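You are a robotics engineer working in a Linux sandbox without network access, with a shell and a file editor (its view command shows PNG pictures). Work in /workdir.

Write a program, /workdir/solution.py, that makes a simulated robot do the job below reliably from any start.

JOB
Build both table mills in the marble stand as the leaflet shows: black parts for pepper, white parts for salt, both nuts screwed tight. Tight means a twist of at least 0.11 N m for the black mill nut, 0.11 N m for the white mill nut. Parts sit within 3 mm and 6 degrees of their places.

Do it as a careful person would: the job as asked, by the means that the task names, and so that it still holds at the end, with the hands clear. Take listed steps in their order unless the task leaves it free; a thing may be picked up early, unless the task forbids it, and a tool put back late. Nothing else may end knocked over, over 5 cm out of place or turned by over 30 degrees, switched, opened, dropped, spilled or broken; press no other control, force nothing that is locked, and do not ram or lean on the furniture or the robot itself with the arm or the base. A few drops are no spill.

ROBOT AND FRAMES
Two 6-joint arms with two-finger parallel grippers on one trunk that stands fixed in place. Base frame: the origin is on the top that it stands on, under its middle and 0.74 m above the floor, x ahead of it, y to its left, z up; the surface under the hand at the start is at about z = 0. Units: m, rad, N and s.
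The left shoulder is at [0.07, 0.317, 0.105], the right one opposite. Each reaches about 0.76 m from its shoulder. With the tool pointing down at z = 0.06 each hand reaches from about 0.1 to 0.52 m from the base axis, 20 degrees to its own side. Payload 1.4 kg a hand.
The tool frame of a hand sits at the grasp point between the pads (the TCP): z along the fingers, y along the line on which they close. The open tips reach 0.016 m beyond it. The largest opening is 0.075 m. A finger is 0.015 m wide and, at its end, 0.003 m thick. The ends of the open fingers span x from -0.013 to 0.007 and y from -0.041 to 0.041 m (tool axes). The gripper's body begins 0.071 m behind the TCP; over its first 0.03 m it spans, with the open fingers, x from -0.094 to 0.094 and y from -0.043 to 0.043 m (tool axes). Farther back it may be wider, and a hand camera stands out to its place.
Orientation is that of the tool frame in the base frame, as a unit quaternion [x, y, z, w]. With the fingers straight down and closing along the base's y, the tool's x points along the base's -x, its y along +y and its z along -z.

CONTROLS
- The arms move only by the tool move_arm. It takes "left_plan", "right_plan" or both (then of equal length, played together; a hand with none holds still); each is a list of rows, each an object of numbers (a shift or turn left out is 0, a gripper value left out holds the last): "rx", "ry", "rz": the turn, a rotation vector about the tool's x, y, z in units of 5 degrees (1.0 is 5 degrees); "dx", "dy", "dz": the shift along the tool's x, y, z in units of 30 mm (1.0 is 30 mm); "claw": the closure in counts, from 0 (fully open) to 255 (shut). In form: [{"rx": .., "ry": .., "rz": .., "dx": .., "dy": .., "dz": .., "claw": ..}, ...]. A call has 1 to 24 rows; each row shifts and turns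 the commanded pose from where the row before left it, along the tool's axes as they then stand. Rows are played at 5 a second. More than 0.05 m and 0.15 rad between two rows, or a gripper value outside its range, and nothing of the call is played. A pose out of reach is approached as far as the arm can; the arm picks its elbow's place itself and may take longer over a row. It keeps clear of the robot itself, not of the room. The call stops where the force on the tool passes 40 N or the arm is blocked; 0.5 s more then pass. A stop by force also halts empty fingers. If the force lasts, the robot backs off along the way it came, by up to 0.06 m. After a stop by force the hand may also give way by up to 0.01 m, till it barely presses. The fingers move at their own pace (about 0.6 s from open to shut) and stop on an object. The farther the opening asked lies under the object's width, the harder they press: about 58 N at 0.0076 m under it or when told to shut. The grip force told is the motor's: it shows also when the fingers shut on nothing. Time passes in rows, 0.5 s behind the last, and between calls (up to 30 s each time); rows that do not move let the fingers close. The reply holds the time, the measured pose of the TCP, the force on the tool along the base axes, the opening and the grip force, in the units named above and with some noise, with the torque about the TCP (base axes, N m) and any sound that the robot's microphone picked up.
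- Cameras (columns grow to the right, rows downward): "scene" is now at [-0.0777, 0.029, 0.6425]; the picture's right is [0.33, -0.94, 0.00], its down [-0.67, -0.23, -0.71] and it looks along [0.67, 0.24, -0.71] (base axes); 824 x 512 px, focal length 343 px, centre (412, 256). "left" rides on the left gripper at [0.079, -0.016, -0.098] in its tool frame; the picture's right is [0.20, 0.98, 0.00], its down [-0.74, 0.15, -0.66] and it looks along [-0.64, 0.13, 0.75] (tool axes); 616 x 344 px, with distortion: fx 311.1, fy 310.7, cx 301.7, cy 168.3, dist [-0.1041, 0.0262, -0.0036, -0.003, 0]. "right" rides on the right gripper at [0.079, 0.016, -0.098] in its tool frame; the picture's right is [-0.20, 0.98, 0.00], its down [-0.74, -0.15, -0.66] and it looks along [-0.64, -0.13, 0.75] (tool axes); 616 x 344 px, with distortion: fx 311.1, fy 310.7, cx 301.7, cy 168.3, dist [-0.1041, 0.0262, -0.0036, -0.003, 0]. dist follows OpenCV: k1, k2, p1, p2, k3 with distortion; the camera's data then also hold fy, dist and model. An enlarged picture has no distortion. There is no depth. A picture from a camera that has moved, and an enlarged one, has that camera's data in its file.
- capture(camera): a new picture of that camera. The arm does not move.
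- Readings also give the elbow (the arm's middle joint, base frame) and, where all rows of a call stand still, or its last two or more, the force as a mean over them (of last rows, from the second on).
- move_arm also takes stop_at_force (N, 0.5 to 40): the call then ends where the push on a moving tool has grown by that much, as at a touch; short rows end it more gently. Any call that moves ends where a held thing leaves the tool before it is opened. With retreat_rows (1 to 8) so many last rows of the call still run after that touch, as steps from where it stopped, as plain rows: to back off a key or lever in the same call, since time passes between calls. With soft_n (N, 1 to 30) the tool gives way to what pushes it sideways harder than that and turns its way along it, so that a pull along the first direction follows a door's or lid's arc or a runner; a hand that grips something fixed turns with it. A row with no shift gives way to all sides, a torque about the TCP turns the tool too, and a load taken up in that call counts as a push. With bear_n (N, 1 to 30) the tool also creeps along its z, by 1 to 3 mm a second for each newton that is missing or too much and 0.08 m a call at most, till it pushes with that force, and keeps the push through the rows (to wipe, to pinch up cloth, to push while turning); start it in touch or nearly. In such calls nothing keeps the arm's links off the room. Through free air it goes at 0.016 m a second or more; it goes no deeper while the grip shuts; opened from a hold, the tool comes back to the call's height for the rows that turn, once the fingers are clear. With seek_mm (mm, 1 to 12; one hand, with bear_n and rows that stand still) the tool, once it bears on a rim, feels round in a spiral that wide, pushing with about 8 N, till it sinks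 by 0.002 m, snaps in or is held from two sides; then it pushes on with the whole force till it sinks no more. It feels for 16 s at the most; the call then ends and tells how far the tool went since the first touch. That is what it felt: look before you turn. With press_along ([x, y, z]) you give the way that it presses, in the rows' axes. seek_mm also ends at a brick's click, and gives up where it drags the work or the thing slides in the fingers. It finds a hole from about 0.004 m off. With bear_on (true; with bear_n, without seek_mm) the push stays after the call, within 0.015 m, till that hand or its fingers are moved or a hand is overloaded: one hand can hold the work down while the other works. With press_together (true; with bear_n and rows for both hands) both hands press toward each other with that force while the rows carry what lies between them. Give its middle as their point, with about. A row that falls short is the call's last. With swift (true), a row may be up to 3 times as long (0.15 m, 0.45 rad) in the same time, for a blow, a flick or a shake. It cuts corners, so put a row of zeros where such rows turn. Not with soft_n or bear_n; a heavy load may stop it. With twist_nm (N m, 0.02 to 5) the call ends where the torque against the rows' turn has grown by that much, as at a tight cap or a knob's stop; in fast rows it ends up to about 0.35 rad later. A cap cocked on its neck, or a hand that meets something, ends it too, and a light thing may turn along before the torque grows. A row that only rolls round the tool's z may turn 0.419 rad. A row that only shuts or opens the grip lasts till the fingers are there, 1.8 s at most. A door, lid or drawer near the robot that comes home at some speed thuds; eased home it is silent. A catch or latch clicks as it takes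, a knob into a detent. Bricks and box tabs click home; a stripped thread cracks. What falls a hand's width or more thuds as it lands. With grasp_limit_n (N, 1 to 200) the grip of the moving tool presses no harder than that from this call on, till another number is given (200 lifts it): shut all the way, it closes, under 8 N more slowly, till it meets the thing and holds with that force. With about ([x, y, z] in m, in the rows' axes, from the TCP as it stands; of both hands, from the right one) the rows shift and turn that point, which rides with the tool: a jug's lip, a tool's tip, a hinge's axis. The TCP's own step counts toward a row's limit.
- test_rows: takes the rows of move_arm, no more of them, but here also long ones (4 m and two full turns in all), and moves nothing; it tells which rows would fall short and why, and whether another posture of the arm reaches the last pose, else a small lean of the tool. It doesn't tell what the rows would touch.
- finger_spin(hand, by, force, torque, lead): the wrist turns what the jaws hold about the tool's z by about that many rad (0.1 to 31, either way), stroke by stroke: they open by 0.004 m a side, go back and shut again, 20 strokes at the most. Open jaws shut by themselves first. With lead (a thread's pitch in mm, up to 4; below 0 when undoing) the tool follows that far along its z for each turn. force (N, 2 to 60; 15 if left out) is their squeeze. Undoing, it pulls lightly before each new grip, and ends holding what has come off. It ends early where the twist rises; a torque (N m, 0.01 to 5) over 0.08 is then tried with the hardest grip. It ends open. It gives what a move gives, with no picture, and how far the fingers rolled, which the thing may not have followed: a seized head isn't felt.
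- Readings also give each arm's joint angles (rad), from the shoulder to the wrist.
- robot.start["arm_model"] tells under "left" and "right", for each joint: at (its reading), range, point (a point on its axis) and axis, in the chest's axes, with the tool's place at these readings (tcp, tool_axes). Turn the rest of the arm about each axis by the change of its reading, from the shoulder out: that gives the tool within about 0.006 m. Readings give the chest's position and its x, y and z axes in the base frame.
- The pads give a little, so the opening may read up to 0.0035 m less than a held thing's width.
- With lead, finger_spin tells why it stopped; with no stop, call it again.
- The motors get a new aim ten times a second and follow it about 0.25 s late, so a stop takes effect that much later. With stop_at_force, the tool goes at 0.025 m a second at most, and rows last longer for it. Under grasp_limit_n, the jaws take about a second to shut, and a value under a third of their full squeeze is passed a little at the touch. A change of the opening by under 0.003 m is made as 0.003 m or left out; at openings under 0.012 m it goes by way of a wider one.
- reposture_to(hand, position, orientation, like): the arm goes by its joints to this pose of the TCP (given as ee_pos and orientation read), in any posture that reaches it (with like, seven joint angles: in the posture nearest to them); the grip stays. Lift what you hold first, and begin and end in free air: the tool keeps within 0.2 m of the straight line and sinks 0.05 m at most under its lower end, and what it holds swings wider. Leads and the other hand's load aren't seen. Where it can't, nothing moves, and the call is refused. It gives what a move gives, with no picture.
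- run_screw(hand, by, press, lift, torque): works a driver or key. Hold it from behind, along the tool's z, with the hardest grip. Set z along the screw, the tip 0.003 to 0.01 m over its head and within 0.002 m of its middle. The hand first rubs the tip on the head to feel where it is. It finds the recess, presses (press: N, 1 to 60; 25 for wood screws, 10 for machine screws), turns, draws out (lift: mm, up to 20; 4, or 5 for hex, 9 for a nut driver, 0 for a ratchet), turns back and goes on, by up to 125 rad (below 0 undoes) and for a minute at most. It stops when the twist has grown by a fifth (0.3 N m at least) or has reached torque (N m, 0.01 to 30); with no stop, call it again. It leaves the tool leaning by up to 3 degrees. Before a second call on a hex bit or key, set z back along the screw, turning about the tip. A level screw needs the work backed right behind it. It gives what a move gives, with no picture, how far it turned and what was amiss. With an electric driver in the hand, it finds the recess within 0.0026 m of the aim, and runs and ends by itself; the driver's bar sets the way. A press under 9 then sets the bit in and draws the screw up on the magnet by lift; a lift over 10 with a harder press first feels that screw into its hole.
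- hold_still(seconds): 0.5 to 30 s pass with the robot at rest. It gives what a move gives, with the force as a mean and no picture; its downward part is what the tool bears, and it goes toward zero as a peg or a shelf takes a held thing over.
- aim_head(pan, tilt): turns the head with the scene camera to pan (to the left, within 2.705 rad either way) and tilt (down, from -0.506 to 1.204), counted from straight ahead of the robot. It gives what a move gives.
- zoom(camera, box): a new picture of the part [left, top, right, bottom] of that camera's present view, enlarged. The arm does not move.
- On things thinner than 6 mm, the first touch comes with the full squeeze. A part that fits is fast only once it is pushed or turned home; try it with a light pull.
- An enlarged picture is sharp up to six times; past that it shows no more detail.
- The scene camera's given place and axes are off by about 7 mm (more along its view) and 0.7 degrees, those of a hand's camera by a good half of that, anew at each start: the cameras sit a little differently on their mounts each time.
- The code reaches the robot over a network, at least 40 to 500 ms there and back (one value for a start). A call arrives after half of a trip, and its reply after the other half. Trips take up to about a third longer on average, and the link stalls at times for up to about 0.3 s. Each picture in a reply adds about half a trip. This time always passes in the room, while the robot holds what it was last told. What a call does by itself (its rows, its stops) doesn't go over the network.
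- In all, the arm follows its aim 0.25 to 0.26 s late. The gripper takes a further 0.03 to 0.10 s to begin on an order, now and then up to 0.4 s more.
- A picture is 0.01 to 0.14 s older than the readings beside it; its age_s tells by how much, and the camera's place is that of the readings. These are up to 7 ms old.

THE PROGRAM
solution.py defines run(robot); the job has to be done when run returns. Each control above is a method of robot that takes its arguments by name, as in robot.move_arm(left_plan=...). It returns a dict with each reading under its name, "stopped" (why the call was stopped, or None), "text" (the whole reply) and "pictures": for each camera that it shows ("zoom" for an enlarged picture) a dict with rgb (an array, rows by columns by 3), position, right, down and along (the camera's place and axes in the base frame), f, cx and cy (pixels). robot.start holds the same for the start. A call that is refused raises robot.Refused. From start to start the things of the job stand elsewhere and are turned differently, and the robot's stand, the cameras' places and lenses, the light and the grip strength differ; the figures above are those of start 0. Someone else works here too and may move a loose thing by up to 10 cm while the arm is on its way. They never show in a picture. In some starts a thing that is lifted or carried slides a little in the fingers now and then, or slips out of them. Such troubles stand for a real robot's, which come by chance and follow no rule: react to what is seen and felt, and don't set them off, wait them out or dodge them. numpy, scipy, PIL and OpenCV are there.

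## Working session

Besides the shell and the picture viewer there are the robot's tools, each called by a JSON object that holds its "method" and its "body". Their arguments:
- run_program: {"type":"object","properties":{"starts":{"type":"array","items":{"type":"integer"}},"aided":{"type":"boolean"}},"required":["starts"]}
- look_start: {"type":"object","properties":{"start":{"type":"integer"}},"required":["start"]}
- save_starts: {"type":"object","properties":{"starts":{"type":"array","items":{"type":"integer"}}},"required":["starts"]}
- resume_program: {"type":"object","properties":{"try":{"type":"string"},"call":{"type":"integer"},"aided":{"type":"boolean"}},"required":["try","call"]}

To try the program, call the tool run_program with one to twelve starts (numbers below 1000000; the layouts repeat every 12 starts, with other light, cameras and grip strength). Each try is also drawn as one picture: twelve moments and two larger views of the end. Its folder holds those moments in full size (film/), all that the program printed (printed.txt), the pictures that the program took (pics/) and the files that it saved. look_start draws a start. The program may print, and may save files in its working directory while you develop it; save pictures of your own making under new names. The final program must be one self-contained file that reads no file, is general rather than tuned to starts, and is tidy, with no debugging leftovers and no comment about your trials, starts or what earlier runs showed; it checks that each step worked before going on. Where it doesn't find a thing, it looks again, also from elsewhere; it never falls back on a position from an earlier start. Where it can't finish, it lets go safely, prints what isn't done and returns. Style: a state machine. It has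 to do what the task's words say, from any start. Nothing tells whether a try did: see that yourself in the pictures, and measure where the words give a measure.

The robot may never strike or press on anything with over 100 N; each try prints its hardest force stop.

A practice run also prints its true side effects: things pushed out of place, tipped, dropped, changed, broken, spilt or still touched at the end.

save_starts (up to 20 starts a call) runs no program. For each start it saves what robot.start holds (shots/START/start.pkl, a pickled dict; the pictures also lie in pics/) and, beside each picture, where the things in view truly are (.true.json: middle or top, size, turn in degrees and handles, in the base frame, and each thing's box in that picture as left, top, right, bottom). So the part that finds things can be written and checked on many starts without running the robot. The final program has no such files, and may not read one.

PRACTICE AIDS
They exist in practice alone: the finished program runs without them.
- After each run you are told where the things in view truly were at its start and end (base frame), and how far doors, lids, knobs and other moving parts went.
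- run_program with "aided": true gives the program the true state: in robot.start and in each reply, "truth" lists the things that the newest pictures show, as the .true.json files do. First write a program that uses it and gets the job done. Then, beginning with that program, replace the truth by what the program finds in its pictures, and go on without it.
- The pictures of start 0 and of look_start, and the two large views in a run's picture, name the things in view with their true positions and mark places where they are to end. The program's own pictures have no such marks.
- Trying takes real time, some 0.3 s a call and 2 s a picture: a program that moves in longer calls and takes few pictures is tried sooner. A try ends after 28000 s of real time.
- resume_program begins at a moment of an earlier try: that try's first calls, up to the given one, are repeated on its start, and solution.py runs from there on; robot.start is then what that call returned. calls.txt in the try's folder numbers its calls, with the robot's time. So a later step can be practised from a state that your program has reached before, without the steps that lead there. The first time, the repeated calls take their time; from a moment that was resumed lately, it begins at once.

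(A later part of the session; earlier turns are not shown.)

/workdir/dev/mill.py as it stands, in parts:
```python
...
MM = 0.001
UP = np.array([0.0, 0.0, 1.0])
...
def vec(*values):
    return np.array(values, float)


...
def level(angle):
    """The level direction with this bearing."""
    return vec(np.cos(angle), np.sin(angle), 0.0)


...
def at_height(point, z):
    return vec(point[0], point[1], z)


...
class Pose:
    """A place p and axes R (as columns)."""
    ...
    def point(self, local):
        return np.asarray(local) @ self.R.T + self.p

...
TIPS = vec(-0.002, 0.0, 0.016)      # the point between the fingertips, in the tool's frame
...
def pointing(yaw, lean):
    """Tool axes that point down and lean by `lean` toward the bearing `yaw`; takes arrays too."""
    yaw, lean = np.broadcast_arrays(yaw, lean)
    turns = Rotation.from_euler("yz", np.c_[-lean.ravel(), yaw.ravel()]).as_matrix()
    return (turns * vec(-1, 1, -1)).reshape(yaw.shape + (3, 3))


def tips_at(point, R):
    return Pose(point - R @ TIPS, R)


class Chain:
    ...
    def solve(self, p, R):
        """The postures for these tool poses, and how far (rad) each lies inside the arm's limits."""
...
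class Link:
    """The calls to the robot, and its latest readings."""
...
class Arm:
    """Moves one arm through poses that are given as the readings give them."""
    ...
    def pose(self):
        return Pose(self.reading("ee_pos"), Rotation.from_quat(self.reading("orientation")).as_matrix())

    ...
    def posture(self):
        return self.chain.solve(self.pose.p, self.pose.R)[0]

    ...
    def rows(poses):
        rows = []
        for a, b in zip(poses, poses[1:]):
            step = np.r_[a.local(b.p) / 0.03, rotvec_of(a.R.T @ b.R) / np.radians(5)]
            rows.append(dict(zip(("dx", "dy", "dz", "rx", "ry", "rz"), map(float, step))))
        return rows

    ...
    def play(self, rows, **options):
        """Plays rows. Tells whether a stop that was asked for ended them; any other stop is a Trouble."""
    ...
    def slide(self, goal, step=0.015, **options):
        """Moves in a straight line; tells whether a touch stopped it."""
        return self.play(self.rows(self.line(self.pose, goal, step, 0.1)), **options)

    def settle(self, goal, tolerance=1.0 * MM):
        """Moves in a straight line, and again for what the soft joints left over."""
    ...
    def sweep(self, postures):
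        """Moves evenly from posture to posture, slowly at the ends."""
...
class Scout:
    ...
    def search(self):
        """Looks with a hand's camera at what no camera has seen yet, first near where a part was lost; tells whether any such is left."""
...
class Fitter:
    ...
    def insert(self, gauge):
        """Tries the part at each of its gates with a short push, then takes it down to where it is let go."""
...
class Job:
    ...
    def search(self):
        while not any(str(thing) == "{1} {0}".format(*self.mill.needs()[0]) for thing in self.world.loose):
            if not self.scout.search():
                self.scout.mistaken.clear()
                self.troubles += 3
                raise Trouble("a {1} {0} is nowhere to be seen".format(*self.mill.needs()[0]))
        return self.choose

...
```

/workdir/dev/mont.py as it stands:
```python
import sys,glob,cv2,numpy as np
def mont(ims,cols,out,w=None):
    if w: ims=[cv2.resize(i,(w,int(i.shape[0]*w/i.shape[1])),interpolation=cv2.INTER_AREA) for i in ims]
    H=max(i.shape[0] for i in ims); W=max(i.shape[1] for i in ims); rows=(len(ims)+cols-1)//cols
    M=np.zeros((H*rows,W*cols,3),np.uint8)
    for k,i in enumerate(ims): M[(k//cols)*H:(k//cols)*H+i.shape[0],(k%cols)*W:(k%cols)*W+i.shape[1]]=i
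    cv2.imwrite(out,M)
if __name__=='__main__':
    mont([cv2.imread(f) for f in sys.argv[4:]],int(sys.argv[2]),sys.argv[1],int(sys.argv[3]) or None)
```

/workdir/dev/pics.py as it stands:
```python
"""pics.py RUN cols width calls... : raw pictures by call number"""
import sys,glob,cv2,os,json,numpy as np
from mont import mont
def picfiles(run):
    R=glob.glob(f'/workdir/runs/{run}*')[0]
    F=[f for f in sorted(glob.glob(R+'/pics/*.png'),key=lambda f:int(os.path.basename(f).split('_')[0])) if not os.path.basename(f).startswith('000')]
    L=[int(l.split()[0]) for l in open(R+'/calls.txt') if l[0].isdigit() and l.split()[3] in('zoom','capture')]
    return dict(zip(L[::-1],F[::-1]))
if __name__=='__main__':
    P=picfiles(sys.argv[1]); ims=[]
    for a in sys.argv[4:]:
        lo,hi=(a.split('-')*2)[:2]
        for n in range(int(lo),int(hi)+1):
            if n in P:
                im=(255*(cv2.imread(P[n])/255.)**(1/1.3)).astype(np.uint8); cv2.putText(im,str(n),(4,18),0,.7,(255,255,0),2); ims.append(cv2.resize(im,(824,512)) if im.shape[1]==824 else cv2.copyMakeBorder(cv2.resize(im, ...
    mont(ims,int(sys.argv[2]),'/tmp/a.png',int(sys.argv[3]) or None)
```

View /tmp/a.png

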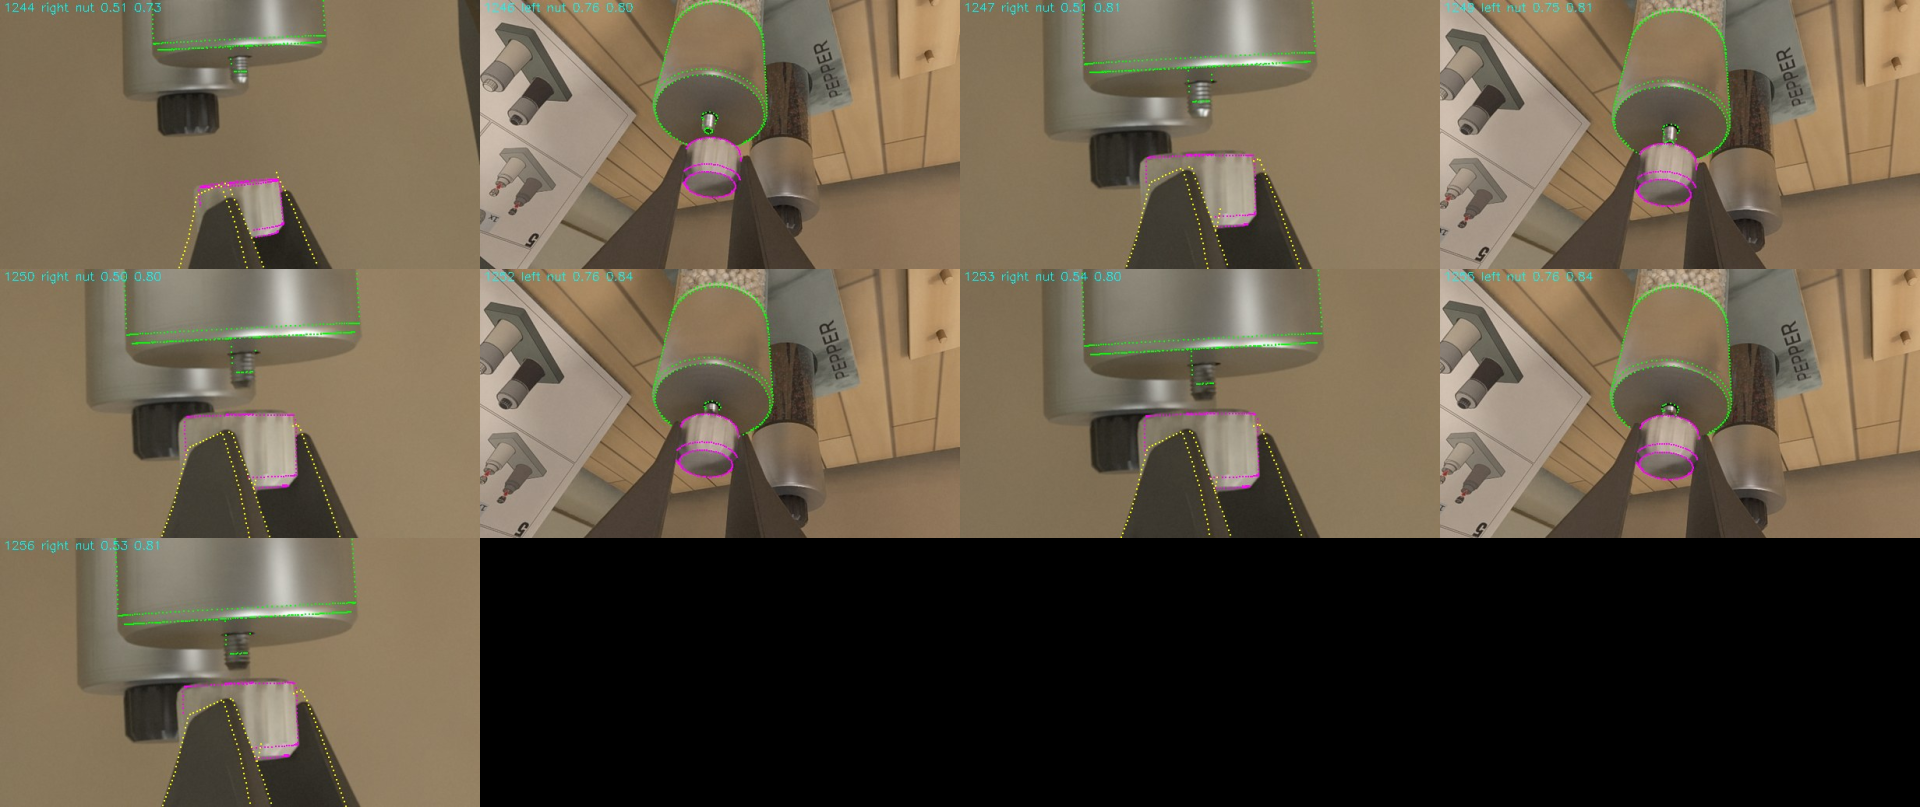

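```bash
cd /workdir/dev; python pics.py 018_start1 4 480 1242-1244; cd ../runs; for r in 018_start1 018_start3 018_start5; do echo $r; grep -E ' G |PICK' $r/printed.txt | python3 -c "
import sys,re,numpy as np
cur=None;L=[]
def out():
    if cur and L:
        a=np.array(L); print(cur,len(a),'G-true',np.nanmedian(a[:,:3],0).round(1),'l',np.nanmedian(a[:,3:6],0).round(1),'r',np.nanmedian(a[:,6:9],0).round(1),'sc',np.nanmedian(a[:,9:],0).round(2))
for l in sys.stdin:
    if 'PICK' in l: out(); L=[]; cur=' '.join(l.split()[5:7]); continue
    f=lambda p:(lambda m: np.array(m.group(1).split(),float)[:3] if m else np.full(3,np.nan))(re.search(p+r'\[([^\]]*)\]',l))
    t=f('true '); s=[(lambda m:[float(m.group(1)),float(m.group(2))] if m else [np.nan]*2)(re.search(c+r'\[[^\]]*\]([\d.]+)/([\d.]+)',l)) for c in(' l',' r')]
    if ' r[' in l: L.append(np.r_[f('G ')-t,f(' l')-t,f(' r')-t,s[0],s[1]])
out()" 2>/dev/null; done
```

```text
018_start1
white jar 6 G-true [ 0.4  1.3 -0.4] l [nan nan nan] r [0.4 0.4 0.2] sc [ nan  nan 0.92 0.8 ]
steel spring 10 G-true [-0.2 -0.4  0.9] l [ 0.4 -0.   0.8] r [ 0.  -0.4  0.8] sc [0.76 0.72 0.91 0.62]
steel spring 7 G-true [ 0.1 -0.6  0.6] l [ 1.3  0.1 -0.4] r [ 0.  -0.6  0.7] sc [0.85 0.76 0.85 0.61]
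black ring 16 G-true [-0.4 -0.3  0.3] l [-0.4  0.   0.2] r [-0.4 -0.4  0.3] sc [0.75 0.72 0.74 0.78]
white ring 7 G-true [-0.5 -0.6  0. ] l [-0.2 -0.6  0.2] r [-0.4 -0.8  0.1] sc [0.78 0.74 0.84 0.84]
black cone 12 G-true [-0.1 -0.1  0.2] l [-1.8 -1.3  1.7] r [-0.7 -1.  -0. ] sc [0.78 0.79 0.88 0.64]
white cone 16 G-true [-0.3  0.6 -0.1] l [-2.8  0.1  2.1] r [-0.3 -0.3 -0. ] sc [0.73 0.74 0.8  0.76]
steel crown 36 G-true [-0.4 -0.6  0.4] l [-0.8 -0.8  0.6] r [-1.  -2.3  0.7] sc [0.86 0.84 0.71 0.85]
steel crown 15 G-true [ 0.8 -0.4 -0.3] l [ 0.2 -0.4  0.2] r [ 0.4 -0.8 -0.8] sc [0.81 0.84 0.61 0.7 ]
black nut 6 G-true [0.7 0.8 0.1] l [0.6 0.6 0. ] r [ 0.2 -0.2  0.1] sc [0.74 0.8  0.8  0.76]
white nut 75 G-true [-0.6 -2.   2. ] l [ 0.2 -0.1  0.1] r [ 0.7 -1.8  3.6] sc [0.77 0.76 0.58 0.65]
white nut 32 G-true [-0.1 -1.8  1.4] l [ 1.2  0.3 -0.2] r [ 0.5 -1.8  2.4] sc [0.8  0.75 0.53 0.72]
018_start3
black jar 7 G-true [-0.5  1.  -0.4] l [nan nan nan] r [-0.2  1.2 -0.7] sc [ nan  nan 0.95 0.72]
white jar 8 G-true [ 0.6  0.4 -0.4] l [nan nan nan] r [ 0.5 -0.7  0.8] sc [ nan  nan 0.95 0.8 ]
steel spring 8 G-true [ 0.3 -0.2  1. ] l [-0.2 -0.2  1.2] r [ 0.2 -0.2  0.8] sc [0.64 0.59 0.92 0.7 ]
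steel spring 8 G-true [-0.   0.1  0.2] l [ 1.3  0.  -0.5] r [0.  0.3 0.8] sc [0.8  0.75 0.87 0.61]
black ring 8 G-true [-0.   0.2  0.4] l [-0.   0.2  0.3] r [-0.  -0.3  0.4] sc [0.68 0.64 0.76 0.8 ]
white ring 8 G-true [-0.1 -0.1  0.1] l [-0.2 -0.   0.3] r [-0.2 -0.2  0.3] sc [0.75 0.69 0.82 0.84]
black cone 17 G-true [-0.4  0.3  0.2] l [-1.8 -0.1  1.2] r [-0.8 -0.8  0.2] sc [0.69 0.69 0.86 0.73]
white cone 77 G-true [0.4 0.4 0. ] l [-2.2  0.7  2.2] r [ 0.4 -0.5  0.1] sc [0.76 0.69 0.78 0.68]
steel crown 10 G-true [ 0.2  0.4 -0.2] l [-0.3  0.2  0.2] r [-0.4 -0.  -0.5] sc [0.65 0.75 0.72 0.78]
steel crown 8 G-true [ 1.   0.  -0.4] l [0.3 0.  0. ] r [ 0.7  0.  -0.5] sc [0.74 0.82 0.61 0.75]
black nut 7 G-true [-0.7  0.4 -0.3] l [-0.6  0.7 -0.3] r [-1.1 -0.6  0. ] sc [0.73 0.79 0.79 0.82]
white nut 34 G-true [-0.4 -0.4  1.3] l [ 0.1  0.3 -0.5] r [ 0.3 -0.4  2.6] sc [0.69 0.72 0.55 0.63]
018_start5
black jar 8 G-true [ 0.9  1.2 -0.7] l [nan nan nan] r [ 1.   0.4 -0.2] sc [ nan  nan 0.97 0.72]
white jar 6 G-true [-0.6  0.9 -0.2] l [nan nan nan] r [-0.4 -0.2  0.7] sc [nan nan 0.9 0.8]
steel spring 6 G-true [-0.2 -0.2  0.5] l [ 2.8  0.8 -2.2] r [-0.1  0.1  0.4] sc [0.73 0.66 0.72 0.72]
steel spring 8 G-true [-0.4 -0.6  0.4] l [-1.6 -0.6  0.4] r [ 0.  -0.5  0.8] sc [0.82 0.73 0.9  0.6 ]
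black ring 8 G-true [ 0.2 -0.   0.2] l [-0.2 -0.2  0.5] r [ 0.  -0.6  0.4] sc [0.72 0.77 0.78 0.88]
white ring 17 G-true [-0.1  0.3  0.1] l [-0.8  0.4  0.2] r [-0.3 -0.3  0.3] sc [0.76 0.8  0.78 0.89]
black cone 7 G-true [-0.8 -0.4  0.1] l [-2.1 -0.7  1.1] r [-1.  -1.2  0.6] sc [0.77 0.79 0.71 0.7 ]
```

View /tmp/a.png

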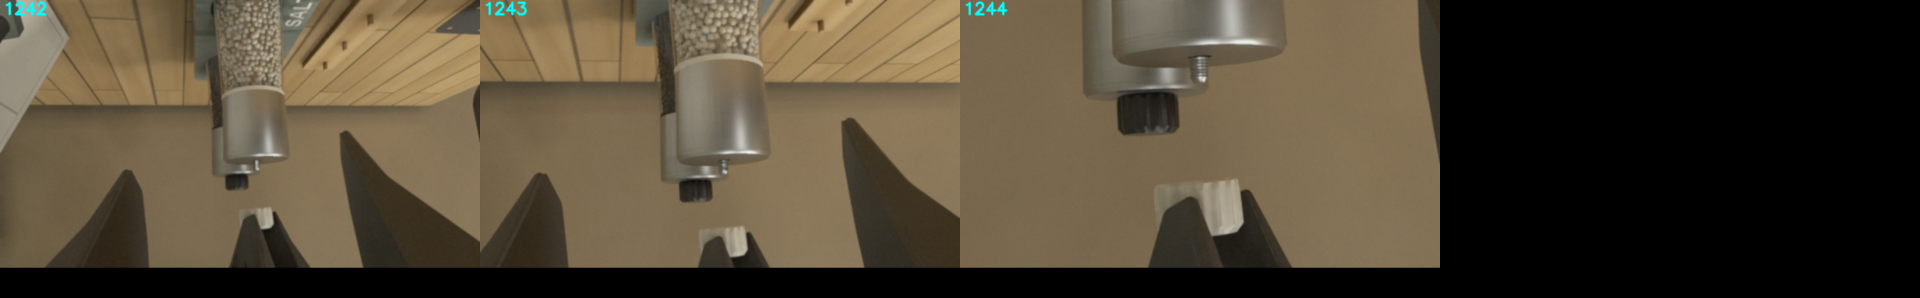

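```bash
cd /workdir/runs; cat > ../dev/g.sh <<'E'
#!/bin/sh
# g.sh RUN from to [cols]: compact log between call numbers
awk -v a=$2 -v b=$3 '{n=$1; if($1=="stop"||$1=="look"||$1=="grip"||$1=="stroke"||$1=="recog"||$1=="!"||$1=="search")n=$2; gsub(/\[/,"",n); if(n+0>0)c=n+0; if(c>=a&&c<=b)print}' /workdir/runs/$1*/printed.txt | sed 's/  */ /g; s/\[ /[/g; s/ \]/]/g; s/the force on the tool chan/F/' | cut -c1-${4:-150}
E
chmod +x ../dev/g.sh; ../dev/g.sh 018_start3 424 560 62 | head -60; ../dev/g.sh 018_start1 884 960 62
```

```text
 430 G [3.8 2.2 175.6] 0.8 true [4. 2. 175. 0. 0.] l[2.1 2.3 1
 433 G [-0.6 -1.6 157.7] 0.4 true [-1. -2. 158. 0. 0.] l[-2.5 
 436 G [-0.7 -1.6 156.5] 0.4 true [-1. -2. 157. 0. 0.] l[-2.4 
 439 G [-0.3 0. 153.9] 0.2 true [0. 0. 154. 0. 0.] l[-2.2 0.2 
 442 G [-0.1 0.7 142.5] 0.4 true [0. 0. 143. 0. 0.] l[-2.5 1. 
 445 G [-0. 0.8 142.9] 0.4 true [0. 0. 143. 0. 0.] l[-2.3 1. 1
 448 G [0.5 0.6 143.7] 0.6 true [0. 0. 144. 0. 0.] l[-1.7 0.8 
 451 G [0.5 0.6 143.6] 1.0 true [0. 0. 144. 0. 0.] l[-1.9 0.9 
 454 G [0.3 -0.7 143.5] 0.8 true [0. -1. 143. 0. 0.] l[-2. -0.
 457 G [-0.4 -0.7 143.] 0.8 true [0. -1. 143. 0. 0.] l[-2.6 -0
 460 G [-0.3 -0.7 143.] 0.9 true [0. -1. 143. 0. 0.] l[-2.6 -0
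 463 G [0. -0.7 143.3] 0.5 true [0. -1. 143. 0. 0.] l[-2.5 -0.
 466 G [-0.3 -0.5 140.] 0.9 true [-1. -1. 140. 0. 0.] l[-2.9 -
 469 G [0. -0.6 141.7] 0.5 true [0. -1. 142. 0. 0.] l[-2.3 -0.
 472 G [-0.4 -0.4 142.6] 0.6 true [0. -1. 143. 0. 0.] l[-2.8 -
 475 G [-0.4 -0.3 140.] 1.4 true [-1. 0. 140. 1. 0.] l[-3. -0.
 478 G [0.3 0.8 143.] 1.0 true [0. 0. 143. 0. 0.] l[-2.5 1. 14
 481 G [0.1 0.7 142.9] 1.1 true [-1. 1. 143. 0. 0.] l[-2.4 1. 
 484 G [-0.4 0.7 142.6] 0.6 true [-1. 0. 143. 0. 0.] l[-2.8 0.
 487 G [-0.5 0.7 142.6] 0.8 true [-1. 0. 143. 0. 0.] l[-3.1 0.
 490 G [-0.6 0. 142.9] 0.7 true [-1. 0. 143. 1. 0.] l[-3.1 0.3
 493 G [-0.5 -0. 140.] 1.4 true [-1. 0. 140. 0. 0.] l[-3.2 0.3
 496 G [-0.4 -0.5 142.5] 1.0 true [-1. -1. 143. 0. 0.] l[-3.2 
 499 G [-0.4 -0.7 142.4] 0.3 true [-1. -1. 142. 1. 0.] l[-3.3 
 502 G [-0.1 -0.4 142.4] 0.5 true [-1. -1. 142. 1. 0.] l[-2.6 
 505 G [0.6 -0.2 143.6] 0.5 true [0. -1. 143. 1. 0.] l[-2. 0. 
 stop 506 row 4 : F [0. 0. 1.7]
 508 G [-0.4 0. 140.] 0.9 true [-1. 0. 140. 0. 0.] l[-3.2 0.3 
 511 G [0.7 -0. 145.6] 0.9 true [0. 0. 145. 1. 0.] l[-1.8 0.2 
 514 G [0.3 0.2 145.3] 0.8 true [0. 0. 145. 1. 0.] l[-2.4 0.5 
 517 G [-0.4 0.7 140.] 1.3 true [-1. 0. 140. 0. 0.] l[-3.2 1. 
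 520 G [-0.5 0.8 141.6] 1.1 true [-1. 0. 142. 1. 0.] l[-3.2 1.
 523 G [-0. 0.3 143.2] 0.6 true [-1. 0. 143. 1. 0.] l[-2.4 0.6
 526 G [-0.2 -0.5 143.2] 0.7 true [-1. -1. 143. 1. 0.] l[-2.8 
 stop 527 row 3 : F [-0.9 0.3 -0.2]
 529 G [-0.2 -0.6 139.9] 0.7 true [-1. -1. 140. 1. 0.] l[-3.3 
 532 G [-0.4 -0.6 146.4] 0.8 true [-1. -1. 146. 1. 0.] l[-3.1 
 535 G [-0.5 -0.7 146.5] 1.3 true [-1. -1. 146. 1. 0.] l[-3.1 
 538 G [-0.9 0.1 146.7] 0.7 true [-1. 0. 147. 1. 0.] l[-3.7 0.
 stop 539 row 5 : F [-1.7 -0.7 -0.4]
 541 G [-0.6 0.4 140.] 1.3 true [-1. 0. 140. 1. 0.] l[-3.8 0.7
 544 G [-0.8 0.4 146.4] 0.9 true [-1. 0. 146. 1. 0.] l[-3.7 0.
 547 G [0.2 0.3 146.5] 0.5 true [0. 0. 146. 1. 0.] l[-2.6 0.6 
 550 G [0.4 -0.1 146.7] 0.7 true [0. 0. 146. 1. 0.] l[-2.3 0.2
 553 G [0.6 -0.1 146.1] 0.6 true [0. 0. 146. 1. 0.] l[-1.9 0.1
 stop 554 row 4 : F [-0.9 1.1 0.7]
 556 G [-0.7 0.1 140.] 0.7 true [-1. 0. 140. 1. 0.] l[-3.8 0.4
 559 G [0.9 0.3 145.2] 0.2 true [1. 0. 145. 2. 0.] l[-2.4 0.6 
fit_in: the cone keeps catching on the salt mill
[559 t544 cpu72] RECOVER
[560 t547 cpu72] SURVEY
 stand [369.3 299.6] -89.0 lack [('cone', 'white')] clutter 9 
 890 G [0. 6.1 175.4] 2.1 true [0. 5. 175. 3. 0.] l[-1.8 4.7 1
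 893 G [-1.9 -1.6 160.6] 0.9 true [-1. -1. 160. 1. 0.] l[-2.4 
 896 G [0.6 0.3 154.8] 0.5 true [1. 1. 154. 1. 0.] l[-0.3 -0.5
 899 G [-1.6 1.7 114.5] 0.6 true [-1. 2. 114. 1. 0.] l[-1.9 1.
 902 G [-0.7 1.4 112.2] 0.8 true [0. 2. 112. 1. 0.] l[-1. 1.2 
 905 G [0.7 -0.2 111.4] 0.9 true [1. 1. 111. 1. 0.] l[0.5 -0.2
 908 G [0.2 -0.3 107.5] 0.8 true [1. 0. 107. 1. 0.] l[-0.3 -0.
 911 G [0.2 -0.4 107.5] 0.8 true [1. 0. 107. 1. 0.] l[-0.3 -0.
 914 G [-0.2 -0.5 107.9] 0.8 true [0. 0. 107. 1. 0.] l[-0.6 -0
 917 G [-0.2 -0.3 107.5] 0.4 true [0. 0. 107. 1. 0.] l[-0.6 -0
 920 G [0.2 1. 102.4] 0.2 true [1. 2. 102. 0. 0.] l[-0.1 0.8 1
 923 G [1. 1.4 106.6] 0.4 true [1. 2. 106. 0. 0.] l[0.3 0.9 10
 926 G [0.9 1.3 106.6] 0.5 true [1. 2. 106. 0. 0.] l[0.4 1. 10
 929 G [-0.1 0.6 107.6] 0.5 true [0. 1. 107. 0. 0.] l[-0.7 0.1
 932 G [-0.5 -0.2 107.2] 0.5 true [0. 0. 107. 0. 0.] l[-0.9 -0
 stop 933 row 3 : F [0.5 0.6 -1.3]
 935 G [-0.3 -1.7 104.1] 0.4 true [0. -1. 104. 1. 0.] l[-0.4 -
 938 G [-0.9 -2. 109.6] 0.1 true [0. -1. 109. 0. 0.] l[-1.3 -2
 941 G [-0.8 -1.5 109.9] 0.1 true [0. -1. 109. 0. 0.] l[-1.1 -
 944 G [-1.2 -0.2 109.8] 0.1 true [-1. 0. 109. 0. 0.] l[-1.7 -
 stop 945 row 4 : F [0.2 0. 0.8]
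 947 G [0.1 1.5 104.2] 0.2 true [1. 2. 104. 0. 0.] l[-0.3 1.2 
 950 G [-1.4 0.6 110.4] 0.2 true [-1. 2. 110. 0. 0.] l[-1.5 0.
 953 G [0.6 -0.2 110.6] 0.2 true [1. 1. 110. 0. 0.] l[0.4 -0.4
 956 G [2.4 0.8 111.5] 0.1 true [3. 2. 111. 0. 0.] l[2. 0.6 11
 959 G [-0.4 -0.4 108.6] 0.6 true [0. 0. 108. 1. 0.] l[-0.8 -0
```

```bash
cd /workdir; cat > dev/e3.py <<'E'
from mill import *
np.set_printoptions(precision=1,suppress=True,linewidth=200)
def run(robot):
    link=Link(robot); arm=Arm(link,'left',1)
    tips, yaw = arm.pose.point(TIPS), arm.posture[0]
    arm.slide(tips_at(tips + 0.03 * UP, pointing(yaw, 0.15)))
    arm.slide(tips_at(at_height(tips, 0.22) - 0.02 * level(yaw), pointing(yaw, 0.55)))
    rng=np.random.default_rng(0)
    for P,yw in(((0.36,0.34,0.185),0.2),((0.33,0.24,0.185),-0.7)):
        goal=tips_at(vec(*P),pointing(yw,0.4)); arm.sweep([arm.posture,arm.chain.solve(goal.p,goal.R)[0]]); arm.settle(goal)
        R=arm.pose.R; p0=arm.pose.p; C=[np.zeros(3)]
        def go(path,**k):
            poses=[Pose(p0+c,R) for c in [C[0]]+[np.array(x)*MM for x in path]]; C[0]=np.array(path[-1])*MM
            arm.play(arm.rows(poses),**k); return (arm.pose.p-p0)/MM
        for ax in (0,1,2):
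            e=np.eye(3)[ax]; L=[]
            for s in list(np.arange(.5,3.1,.5))+list(np.arange(2.5,-3.1,-.5))+list(np.arange(-2.5,.1,.5)): L.append(go([e*s]))
            print('axis',ax); print(np.array(L).T)
        def trial(name,f,**k):
            L=[]
            for i in range(10):
                g=np.r_[rng.uniform(-1.5,1.5,2),0]; L.append(go(f(g),**k)-g)
            L=np.array(L); print(name,'mean',L.mean(0),'sd',L.std(0).round(2).tolist())
        trial('plain',lambda g:[g])
        trial('updown4',lambda g:[g+(0,0,4),g+(0,0,4),g+(0,0,2),g])
        trial('updown8',lambda g:[g+(0,0,8),g+(0,0,8),g+(0,0,4),g])
        trial('side3',lambda g:[g+(3,3,4),g+(3,3,4),g+(0,0,4),g+(0,0,2),g])
        trial('side6',lambda g:[g+(0,6,6),g+(0,6,6),g+(0,0,6),g+(0,0,3),g])
        trial('spiral',lambda g:[g+(r*np.cos(k*np.pi/2),r*np.sin(k*np.pi/2),4) for k,r in enumerate(np.linspace(4,0,13))]+[g+(0,0,2),g])
        trial('zigzag',lambda g:[g+np.array((r,r,0))*(-1)**k+(0,0,4) for k,r in enumerate(np.linspace(3,0,9))]+[g+(0,0,2),g])
E
cat > solution.py <<'E'
import sys; sys.path.insert(0,'/workdir/dev')
from e3 import run
E
```

```text
(no output)
```

{"method": "run_program", "body": {"starts": [1,3], "aided": true}}

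```text
start 1: the program ran to its end; ended at 377 s after 292 calls; force stops 0; side effects: none; picture: runs/019_start1/film.png
truly, at the start (base frame, m): marble mill stand middle [0.312, 0.384, 0.013], turned -88.0 degrees; peppercorn jar middle [0.242, 0.067, 0.074], turned -109.0 degrees; mill spring middle [0.375, 0.201, 0.008], turned 155.0 degrees; black grinding ring middle [0.216, 0.576, 0.012], turned -27.0 degrees; black grinding cone middle [0.235, 0.187, 0.01], turned -142.0 degrees; steel mill crown middle [0.332, 0.037, 0.025], turned -16.0 degrees; rock salt jar middle [0.148, 0.178, 0.074], turned 73.0 degrees; mill spring middle [0.14, 0.485, 0.008], turned 35.0 degrees; white grinding ring middle [0.413, 0.468, 0.012], turned 43.0 degrees; white grinding cone middle [0.294, 0.238, 0.01], turned 167.0 degrees; steel mill crown middle [0.333, 0.143, 0.025], turned 11.0 degrees; black mill nut middle [0.325, 0.584, 0.009], turned -145.0 degrees; white mill nut middle [0.447, 0.168, 0.009], turned 34.0 degrees; red crossbar middle [0.35, -0.25, 0.021], turned 0.0 degrees; black thumb nut middle [0.415, -0.38, 0.009], turned -180.0 degrees; bar rest middle [0.35, -0.205, 0.007], turned 0.0 degrees
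truly, at the end (base frame, m): marble mill stand middle [0.312, 0.384, 0.013], turned -88.0 degrees; peppercorn jar middle [0.242, 0.067, 0.074], turned -109.0 degrees; mill spring middle [0.375, 0.201, 0.008], turned 155.0 degrees; black grinding cone middle [0.235, 0.187, 0.01], turned -142.0 degrees; steel mill crown middle [0.332, 0.037, 0.025], turned -16.0 degrees; rock salt jar middle [0.148, 0.178, 0.074], turned 73.0 degrees; white grinding ring middle [0.413, 0.468, 0.012], turned 43.0 degrees; white grinding cone middle [0.294, 0.238, 0.01], turned 167.0 degrees; steel mill crown middle [0.333, 0.143, 0.025], turned 11.0 degrees; black mill nut middle [0.325, 0.584, 0.009], turned -145.0 degrees; white mill nut middle [0.447, 0.168, 0.009], turned 34.0 degrees; red crossbar middle [0.35, -0.25, 0.021], turned 0.0 degrees; black thumb nut middle [0.415, -0.38, 0.009], turned -180.0 degrees; bar rest middle [0.35, -0.205, 0.007], turned 0.0 degrees; funnel bridge middle [0.35, -0.165, 0.018], turned 0.0 degrees; red press base middle [0.3, -0.415, 0.097], turned -90.0 degrees
 -1.  -0.9 -0.1 -0.7 -0.7 -0.8 -1.4]
 [ 0.   0.   0.   1.5  1.5  2.7  2.1  2.3  1.4  1.4  0.3  0.1  0.  -0.9 -1.5 -1.6 -2.6 -4.  -4.1 -3.2 -2.4 -2.3 -2.3 -1.4]
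 [ 1.4  1.4  1.4  1.1  1.   1.3  0.2  0.3  0.7  0.7  1.7  0.8  1.6  1.2  1.3  1.3  0.   0.4  0.5  1.5  0.4  0.5  0.4  0.3]]
axis 2
[[-0.9 -0.1  0.  -0.2 -0.2 -0.7 -0.7 -0.7 -0.7 -0.6 -1.4 -1.4 -1.4 -1.6 -2.1 -2.4 -3.  -3.1 -3.  -2.9 -2.  -1.5 -0.9 -1.2]
 [ 0.3  0.1  0.3  0.5  0.5  0.3 -0.3 -0.3 -0.3 -0.7 -0.6 -0.7 -0.7 -0.8 -0.4 -0.6 -0.5 -0.5 -0.4 -0.2 -0.6 -0.5 -0.1  0. ]
 [ 1.3  2.2  2.3  2.9  3.   4.4  4.   4.1  4.1  3.7  1.6  1.5  1.5  0.5 -0.1 -1.  -2.9 -2.9 -2.8 -2.8 -1.9 -0.1  0.3  0.7]]
plain mean [-1.5 -0.3  0.6] sd [0.76, 0.46, 1.07]
updown4 mean [-3.4 -0.6  0.8] sd [0.52, 0.36, 0.58]
updown8 mean [-3.1 -0.5  0.8] sd [0.32, 0.5, 0.61]
side3 mean [-3.3  0.8  1.5] sd [0.76, 0.82, 0.43]
side6 mean [-4.1 -0.   1.7] sd [0.62, 0.7, 0.68]
spiral mean [-5.2  0.1  2. ] sd [0.75, 0.55, 0.53]
zigzag mean [-6.4  0.   2.8] sd [0.46, 0.45, 0.75]
axis 0
[[ 0.   0.3  0.3  0.7  0.9  1.3  1.3  1.3  0.8  0.6  0.4 -0.3 -0.3 -1.3 -1.3 -2.7 -2.8 -3.9 -3.3 -2.6 -2.  -1.4 -1.4 -1.4]
 [-0.1  0.   0.2 -0.5 -1.1 -0.6 -0.6 -0.4 -0.7 -0.3  0.1 -0.8 -0.8 -0.8 -0.8 -0.7 -0.3 -0.7 -0.7 -0.3 -0.4  0.   0.1  0.1]
 [ 0.1 -0.5 -0.4 -0.5 -0.6 -0.8 -0.8 -0.9 -1.  -0.5 -0.4 -0.2 -0.2  0.2  0.2 -0.8 -0.5 -1.3 -0.6 -0.7  0.5 -0.6 -0.6 -0.5]]
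axis 1
[[-1.4 -1.4 -0.9 -1.  -0.8 -0.4 -0.4 -0.6 -0.7 -0.8 -1.4 -1.6 -1.5 -0.9 -1.1 -1.1 -1.1 -1.1 -0.7 -0.7 -1.3 -1.3 -1.6 -1.3]
 [ 0.1  0.1  0.7  1.7  1.8  2.7  2.6  1.8  1.7  2.6  1.7  1.2  0.3 -0.4 -1.3 -2.1 -2.2 -2.8 -3.  -3.  -2.1 -1.6 -1.  -0.2]
 [-0.5 -0.5 -0.4 -0.4 -0.4 -0.3 -0.2 -0.3 -0.3 -0.8 -1.  -1.1 -0.7  0.4  0.  -0.4 -0.3 -0.2  0.5  0.5 -0.1  0.  -1.1 -1.2]]
axis 2
[[-1.4 -0.7  0.1 -0.6 -0.6 -0.6 -0.6 -1.3 -1.2 -1.  -1.5 -1.6 -2.2 -2.7 -2.2 -2.4 -2.2 -2.2 -2.2 -2.1 -2.  -2.3 -2.  -0.9]
 [-0.3 -0.3 -0.4 -0.1 -0.1 -0.1 -0.1  0.1  0.   0.4 -0.3 -0.3 -0.9 -0.6 -0.7 -0.1 -0.5 -0.5  0.2  0.  -0.2 -0.9 -0.3  0.2]
 [-1.3 -0.2  0.8  1.4  1.4  1.4  1.5  0.7  0.7  0.3 -0.3 -0.4 -1.4 -1.4 -2.4 -2.5 -3.8 -3.9 -3.8 -3.6 -3.3 -3.6 -3.3 -1.6]]
plain mean [-0.5  0.3 -0.7] sd [0.4, 0.53, 0.23]
updown4 mean [-2.3  1.  -0.2] sd [0.39, 0.25, 0.45]
updown8 mean [-2.3  0.5  0.3] sd [0.32, 0.6, 0.51]
side3 mean [-2.3  0.   0.5] sd [0.42, 0.44, 0.62]
side6 mean [-2.4  0.3  0.1] sd [0.61, 0.61, 0.66]
spiral mean [-3.3  0.6  0.5] sd [0.73, 0.57, 0.45]
zigzag mean [-4.5  1.8  0.5] sd [0.36, 0.35, 0.52]

start 3: the program ran to its end; ended at 412 s after 291 calls; force stops 0; side effects: none; picture: runs/019_start3/film.png
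truly, at the start (base frame, m): marble mill stand middle [0.368, 0.299, 0.013], turned -89.0 degrees; peppercorn jar middle [0.404, 0.023, 0.074], turned 116.0 degrees; mill spring middle [0.451, 0.374, 0.008], turned -151.0 degrees; black grinding ring middle [0.417, 0.106, 0.012], turned -120.0 degrees; black grinding cone middle [0.407, 0.441, 0.01], turned -131.0 degrees; steel mill crown middle [0.558, -0.094, 0.025], turned -149.0 degrees; rock salt jar middle [0.208, 0.096, 0.074], turned -10.0 degrees; mill spring middle [0.292, 0.373, 0.008], turned 109.0 degrees; white grinding ring middle [0.142, 0.427, 0.012], turned -114.0 degrees; steel mill crown middle [0.315, 0.092, 0.025], turned 99.0 degrees; white mill nut middle [0.397, -0.076, 0.009], turned 50.0 degrees; red crossbar middle [0.4, -0.3, 0.021], turned 0.0 degrees; bar rest middle [0.4, -0.255, 0.007], turned 0.0 degrees; funnel bridge middle [0.4, -0.215, 0.018], turned 0.0 degrees; black thumb nut middle [0.465, -0.43, 0.009], turned -180.0 degrees; red press base middle [0.35, -0.465, 0.097], turned -90.0 degrees
truly, at the end (base frame, m): marble mill stand middle [0.368, 0.299, 0.013], turned -89.0 degrees; peppercorn jar middle [0.404, 0.023, 0.074], turned 116.0 degrees; mill spring middle [0.451, 0.374, 0.008], turned -151.0 degrees; black grinding ring middle [0.417, 0.106, 0.012], turned -120.0 degrees; black grinding cone middle [0.407, 0.441, 0.01], turned -131.0 degrees; steel mill crown middle [0.558, -0.094, 0.025], turned -149.0 degrees; rock salt jar middle [0.208, 0.096, 0.074], turned -10.0 degrees; mill spring middle [0.292, 0.373, 0.008], turned 109.0 degrees; white grinding cone middle [0.224, 0.411, 0.019], turned 164.0 degrees; steel mill crown middle [0.315, 0.092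, 0.025], turned 99.0 degrees; black mill nut middle [0.345, 0.577, 0.009], turned -175.0 degrees; white mill nut middle [0.397, -0.076, 0.009], turned 50.0 degrees; red crossbar middle [0.4, -0.3, 0.021], turned 0.0 degrees; bar rest middle [0.4, -0.255, 0.007], turned 0.0 degrees; funnel bridge middle [0.4, -0.215, 0.018], turned 0.0 degrees; black thumb nut middle [0.465, -0.43, 0.009], turned -180.0 degrees
 -0.1 -0.1 -0.2 -0.1 -0.2 -0.4 -0.6]
 [ 0.7  0.7  0.7  1.6  2.5  2.6  2.6  2.6  1.4  1.4  0.7  0.1  0.  -0.8 -1.9 -2.  -2.  -3.  -3.  -2.6 -2.2 -1.8 -1.4 -0.1]
 [-0.4 -0.4 -0.4 -0.5 -0.5 -0.5 -0.5 -0.5 -1.4 -1.5 -1.4 -1.5 -1.5 -1.6 -1.  -1.  -1.  -1.2 -1.2 -1.1 -1.1 -1.1 -1.3 -1.3]]
axis 2
[[-0.3 -0.2  0.4  0.3  0.2  0.3  0.3 -0.1  0.   0.  -0.7 -0.7 -1.5 -1.6 -1.5 -1.5 -1.5 -1.  -1.1 -1.4 -1.1 -1.1 -1.   0. ]
 [-0.3  0.2  0.2  0.4  0.2  0.2  0.2  0.7  0.4  0.4 -0.1 -0.1 -0.2  0.  -0.2 -0.1 -0.1 -0.1 -0.1 -0.2 -0.2 -0.1 -0.1 -0.2]
 [-0.8  0.1  0.2  0.8  1.8  1.9  1.9  1.4  0.8  0.8  0.2  0.2 -1.5 -2.3 -2.8 -3.7 -3.7 -3.8 -3.8 -3.3 -2.9 -2.9 -2.8 -1.4]]
plain mean [-0.1  0.3 -1.3] sd [0.51, 0.41, 0.07]
updown4 mean [-1.9 -0.3 -0.8] sd [0.49, 0.37, 0.33]
updown8 mean [-1.6 -0.5 -0.7] sd [0.42, 0.39, 0.28]
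side3 mean [-1.9 -0.1 -0. ] sd [0.42, 0.57, 0.53]
side6 mean [-2.8 -0.7 -0. ] sd [0.45, 0.45, 0.38]
spiral mean [-3.4 -1.   0. ] sd [0.41, 0.47, 0.28]
zigzag mean [-4.3 -1.7  1.1] sd [0.44, 0.45, 0.35]
axis 0
[[ 0.1  0.1  1.7  1.7  1.8  1.9  1.9  1.9  1.9  1.7  1.7  0.9  0.9  0.8 -0.7 -0.7 -1.3 -1.5 -1.7 -1.5 -1.5 -1.5 -1.5 -0.2]
 [ 0.5  0.5 -0.1 -0.2 -0.2 -0.1 -0.1 -0.1 -0.1 -0.5 -0.5 -0.3 -0.3 -0.3  1.   1.   1.   0.7  0.6  0.7  0.7  0.   0.   0.1]
 [-0.1 -0.1  0.8  0.8  0.9  0.5  0.5  0.5  0.5  0.6  0.6  0.9  0.9  0.9 -0.1 -0.1  0.2  0.2  0.2  0.2  0.2 -0.1 -0.1  1. ]]
axis 1
[[-0.2 -0.3 -0.3  0.2  0.4  0.4  0.4  0.4  0.2  0.2 -0.1 -0.1 -0.3 -0.3 -0.7 -1.  -1.2 -1.  -0.9 -0.9 -0.7 -0.2 -0.2 -0.3]
 [ 0.2  1.1  1.1  1.5  2.9  2.9  2.9  2.9  2.   2.   1.3  1.3 -0.1 -0.2 -1.  -2.  -2.8 -3.3 -3.3 -2.3 -2.3 -1.5 -1.5 -1. ]
 [ 0.7  0.1  0.1 -0.1  0.2  0.2  0.2  0.2  0.1  0.1  0.2  0.2  0.   0.   0.1  0.1 -0.2 -0.3 -0.3  0.4  0.2  0.4  0.4  0.5]]
axis 2
[[-0.3 -0.2  0.1  0.6  0.5  0.4  0.2 -0.3 -0.3 -0.6 -1.  -1.6 -1.6 -1.5 -1.5 -1.3 -1.4 -1.2 -1.1 -0.4 -0.4  0.2  1.   0.7]
 [-1.  -0.6 -0.1  0.6  0.2 -0.4 -0.8  0.2  0.2  0.2  0.3 -0.1  0.   0.1  0.1  0.3  0.3  0.2  0.5  0.2  0.2 -0.2 -0.1 -0.4]
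 [ 0.4  0.5  1.5  2.7  2.7  3.7  3.5  2.9  2.9  2.   1.6  0.   0.  -1.2 -1.2 -2.6 -2.6 -4.1 -4.  -2.6 -2.5 -1.7 -0.4  0.7]]
plain mean [-0.   0.2  0.2] sd [0.73, 0.34, 0.38]
updown4 mean [-1.5  0.5  0.7] sd [0.44, 0.3, 0.48]
updown8 mean [-1.5  0.8  0.8] sd [0.3, 0.48, 0.6]
side3 mean [-1.6  1.8  0.4] sd [0.54, 0.72, 0.19]
side6 mean [-1.8  1.5  0. ] sd [0.39, 0.41, 0.35]
spiral mean [-2.3  1.   0. ] sd [0.4, 0.33, 0.48]
zigzag mean [-3.9  2.1  0.5] sd [0.54, 0.65, 0.63]
```

```bash
cd /workdir/runs; for r in 018_start1 018_start3; do grep -B1 -E 'stroke [0-9]+ [0-9.]+ 1[0-9]' $r/printed.txt | grep -v ' G ' | grep -v '^--' | sed 's/  */ /g' | cut -c1-150; echo; done; grep -c stroke 018_start3/printed.txt; grep -E 'stroke' 018_start3/printed.txt | head -24 | sed 's/  */ /g' | awk '{printf "%s:%s %s %s| ", $2,$3,$(NF-1),$NF}'
```

```text
 stroke 1181 140.76 13.0 0 [-1.2 0. 0.9] [-0.01, -0.07, 0.03] [('b', 7.0, 100.0)]
 stroke 1187 140.42 13.538461538461538 0 [-1.7 -0.6 4. ] [0.02, -0.13, 0.03] [('b', 279.0, 97.0)]
 stroke 1196 140.17 14.076923076923077 0 [-1. -2. 3.6] [-0.01, -0.16, 0.02] [('b', 192.0, 94.0)]
 stroke 1205 139.99 14.615384615384615 0 [-1. -1.3 1.5] [0.11, -0.14, 0.02] [('b', 101.0, 94.0)]
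 stop 1211 row 24 : the torque grew by the am [0. 1.2 4.4]
 stroke 1211 139.87 15.153846153846153 1 [0. 1.2 4.4] [0.11, 0.01, -0.05] [('b', 9.0, 94.0)]
 stop 1218 row 12 : the torque grew by the am [-1.5 -0.9 2.2]
 stroke 1218 139.81 15.692307692307692 2 [-1.5 -0.9 2.2] [0.02, 0.03, -0.07] [('b', 303.0, 97.0)]

 stroke 979 141.08 13.0 0 [-1.2 -0.9 1.8] [-0.09, -0.13, 0.02] [('b', 17.0, 28.0)]
 stroke 986 140.75 13.538461538461538 0 [-2.1 -0.2 1.8] [-0.11, -0.13, 0.06] [('b', 286.0, 27.0)]
 stroke 994 140.52 14.076923076923077 0 [-0.9 -0.3 2.4] [-0.11, -0.08, 0.04] [('b', 195.0, 25.0)]
 stroke 1001 140.16 14.615384615384615 0 [-1.8 -0.8 2.1] [-0.1, -0.13, 0.1] [('b', 104.0, 25.0)]
 stop 1007 row 8 : the torque grew by the amo [-2.8 -0.7 1. ]
 stroke 1007 140.06 15.153846153846153 1 [-2.8 -0.7 1. ] [0.04, -0.04, -0.03] [('b', 16.0, 23.0)]
 stop 1013 row 8 : the torque grew by the amo [-1.6 -1.4 0.7]
 stroke 1013 140.09 15.692307692307692 2 [-1.6 -1.4 0.7] [0.09, -0.02, -0.03] [('b', 9.0, 24.0)]
 stroke 1234 141.0 13.0 0 [-2.8 0.7 4.3] [-0.13, -0.1, 0.02] [('b', 9.0, 22.0), ('w', 306.0, -23.0)]
 stroke 1241 140.58 13.538461538461538 0 [-1.3 0. 3.4] [-0.12, -0.04, 0.02] [('b', 9.0, 22.0), ('w', 216.0, -23.0)]
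 stop 1247 row 16 : the torque grew by the am [ 0.6 -0.2 2.2]
 stroke 1247 140.44 14.076923076923077 1 [ 0.6 -0.2 2.2] [0.03, -0.06, -0.02] [('b', 9.0, 22.0), ('w', 128.0, -24.0)]
 stop 1253 row 12 : the torque grew by the am [-1.1 -0.2 1.4]
 stroke 1253 140.18 14.615384615384615 2 [-1.1 -0.2 1.4] [0.09, -0.01, -0.04] [('b', 9.0, 22.0), ('w', 89.0, -26.0)]

53
920:145.86 297.0, 147.0)]| 923:145.44 214.0, 144.0)]| 926:145.32 129.0, 141.0)]| 929:144.91 45.0, 137.0)]| 932:144.66 318.0, 137.0)]| 935:144.41 242.0, 126.0)]| 937:144.22 157.0, 124.0)]| 940:143.97 72.0, 120.0)]| 943:143.94 0.0, 103.0)]| 946:143.53 274.0, 102.0)]| 948:143.36 190.0, 100.0)]| 951:143.16 106.0, 99.0)]| 954:142.92 16.0, 98.0)]| 956:142.65 288.0, 97.0)]| 959:142.52 219.0, 79.0)]| 961:142.41 139.0, 72.0)]| 963:142.19 81.0, 42.0)]| 966:142.03 358.0, 40.0)]| 969:141.88 271.0, 39.0)]| 972:141.58 190.0, 32.0)]| 975:141.34 105.0, 29.0)]| 979:141.08 17.0, 28.0)]| 986:140.75 286.0, 27.0)]| 994:140.52 195.0, 25.0)]| 
```

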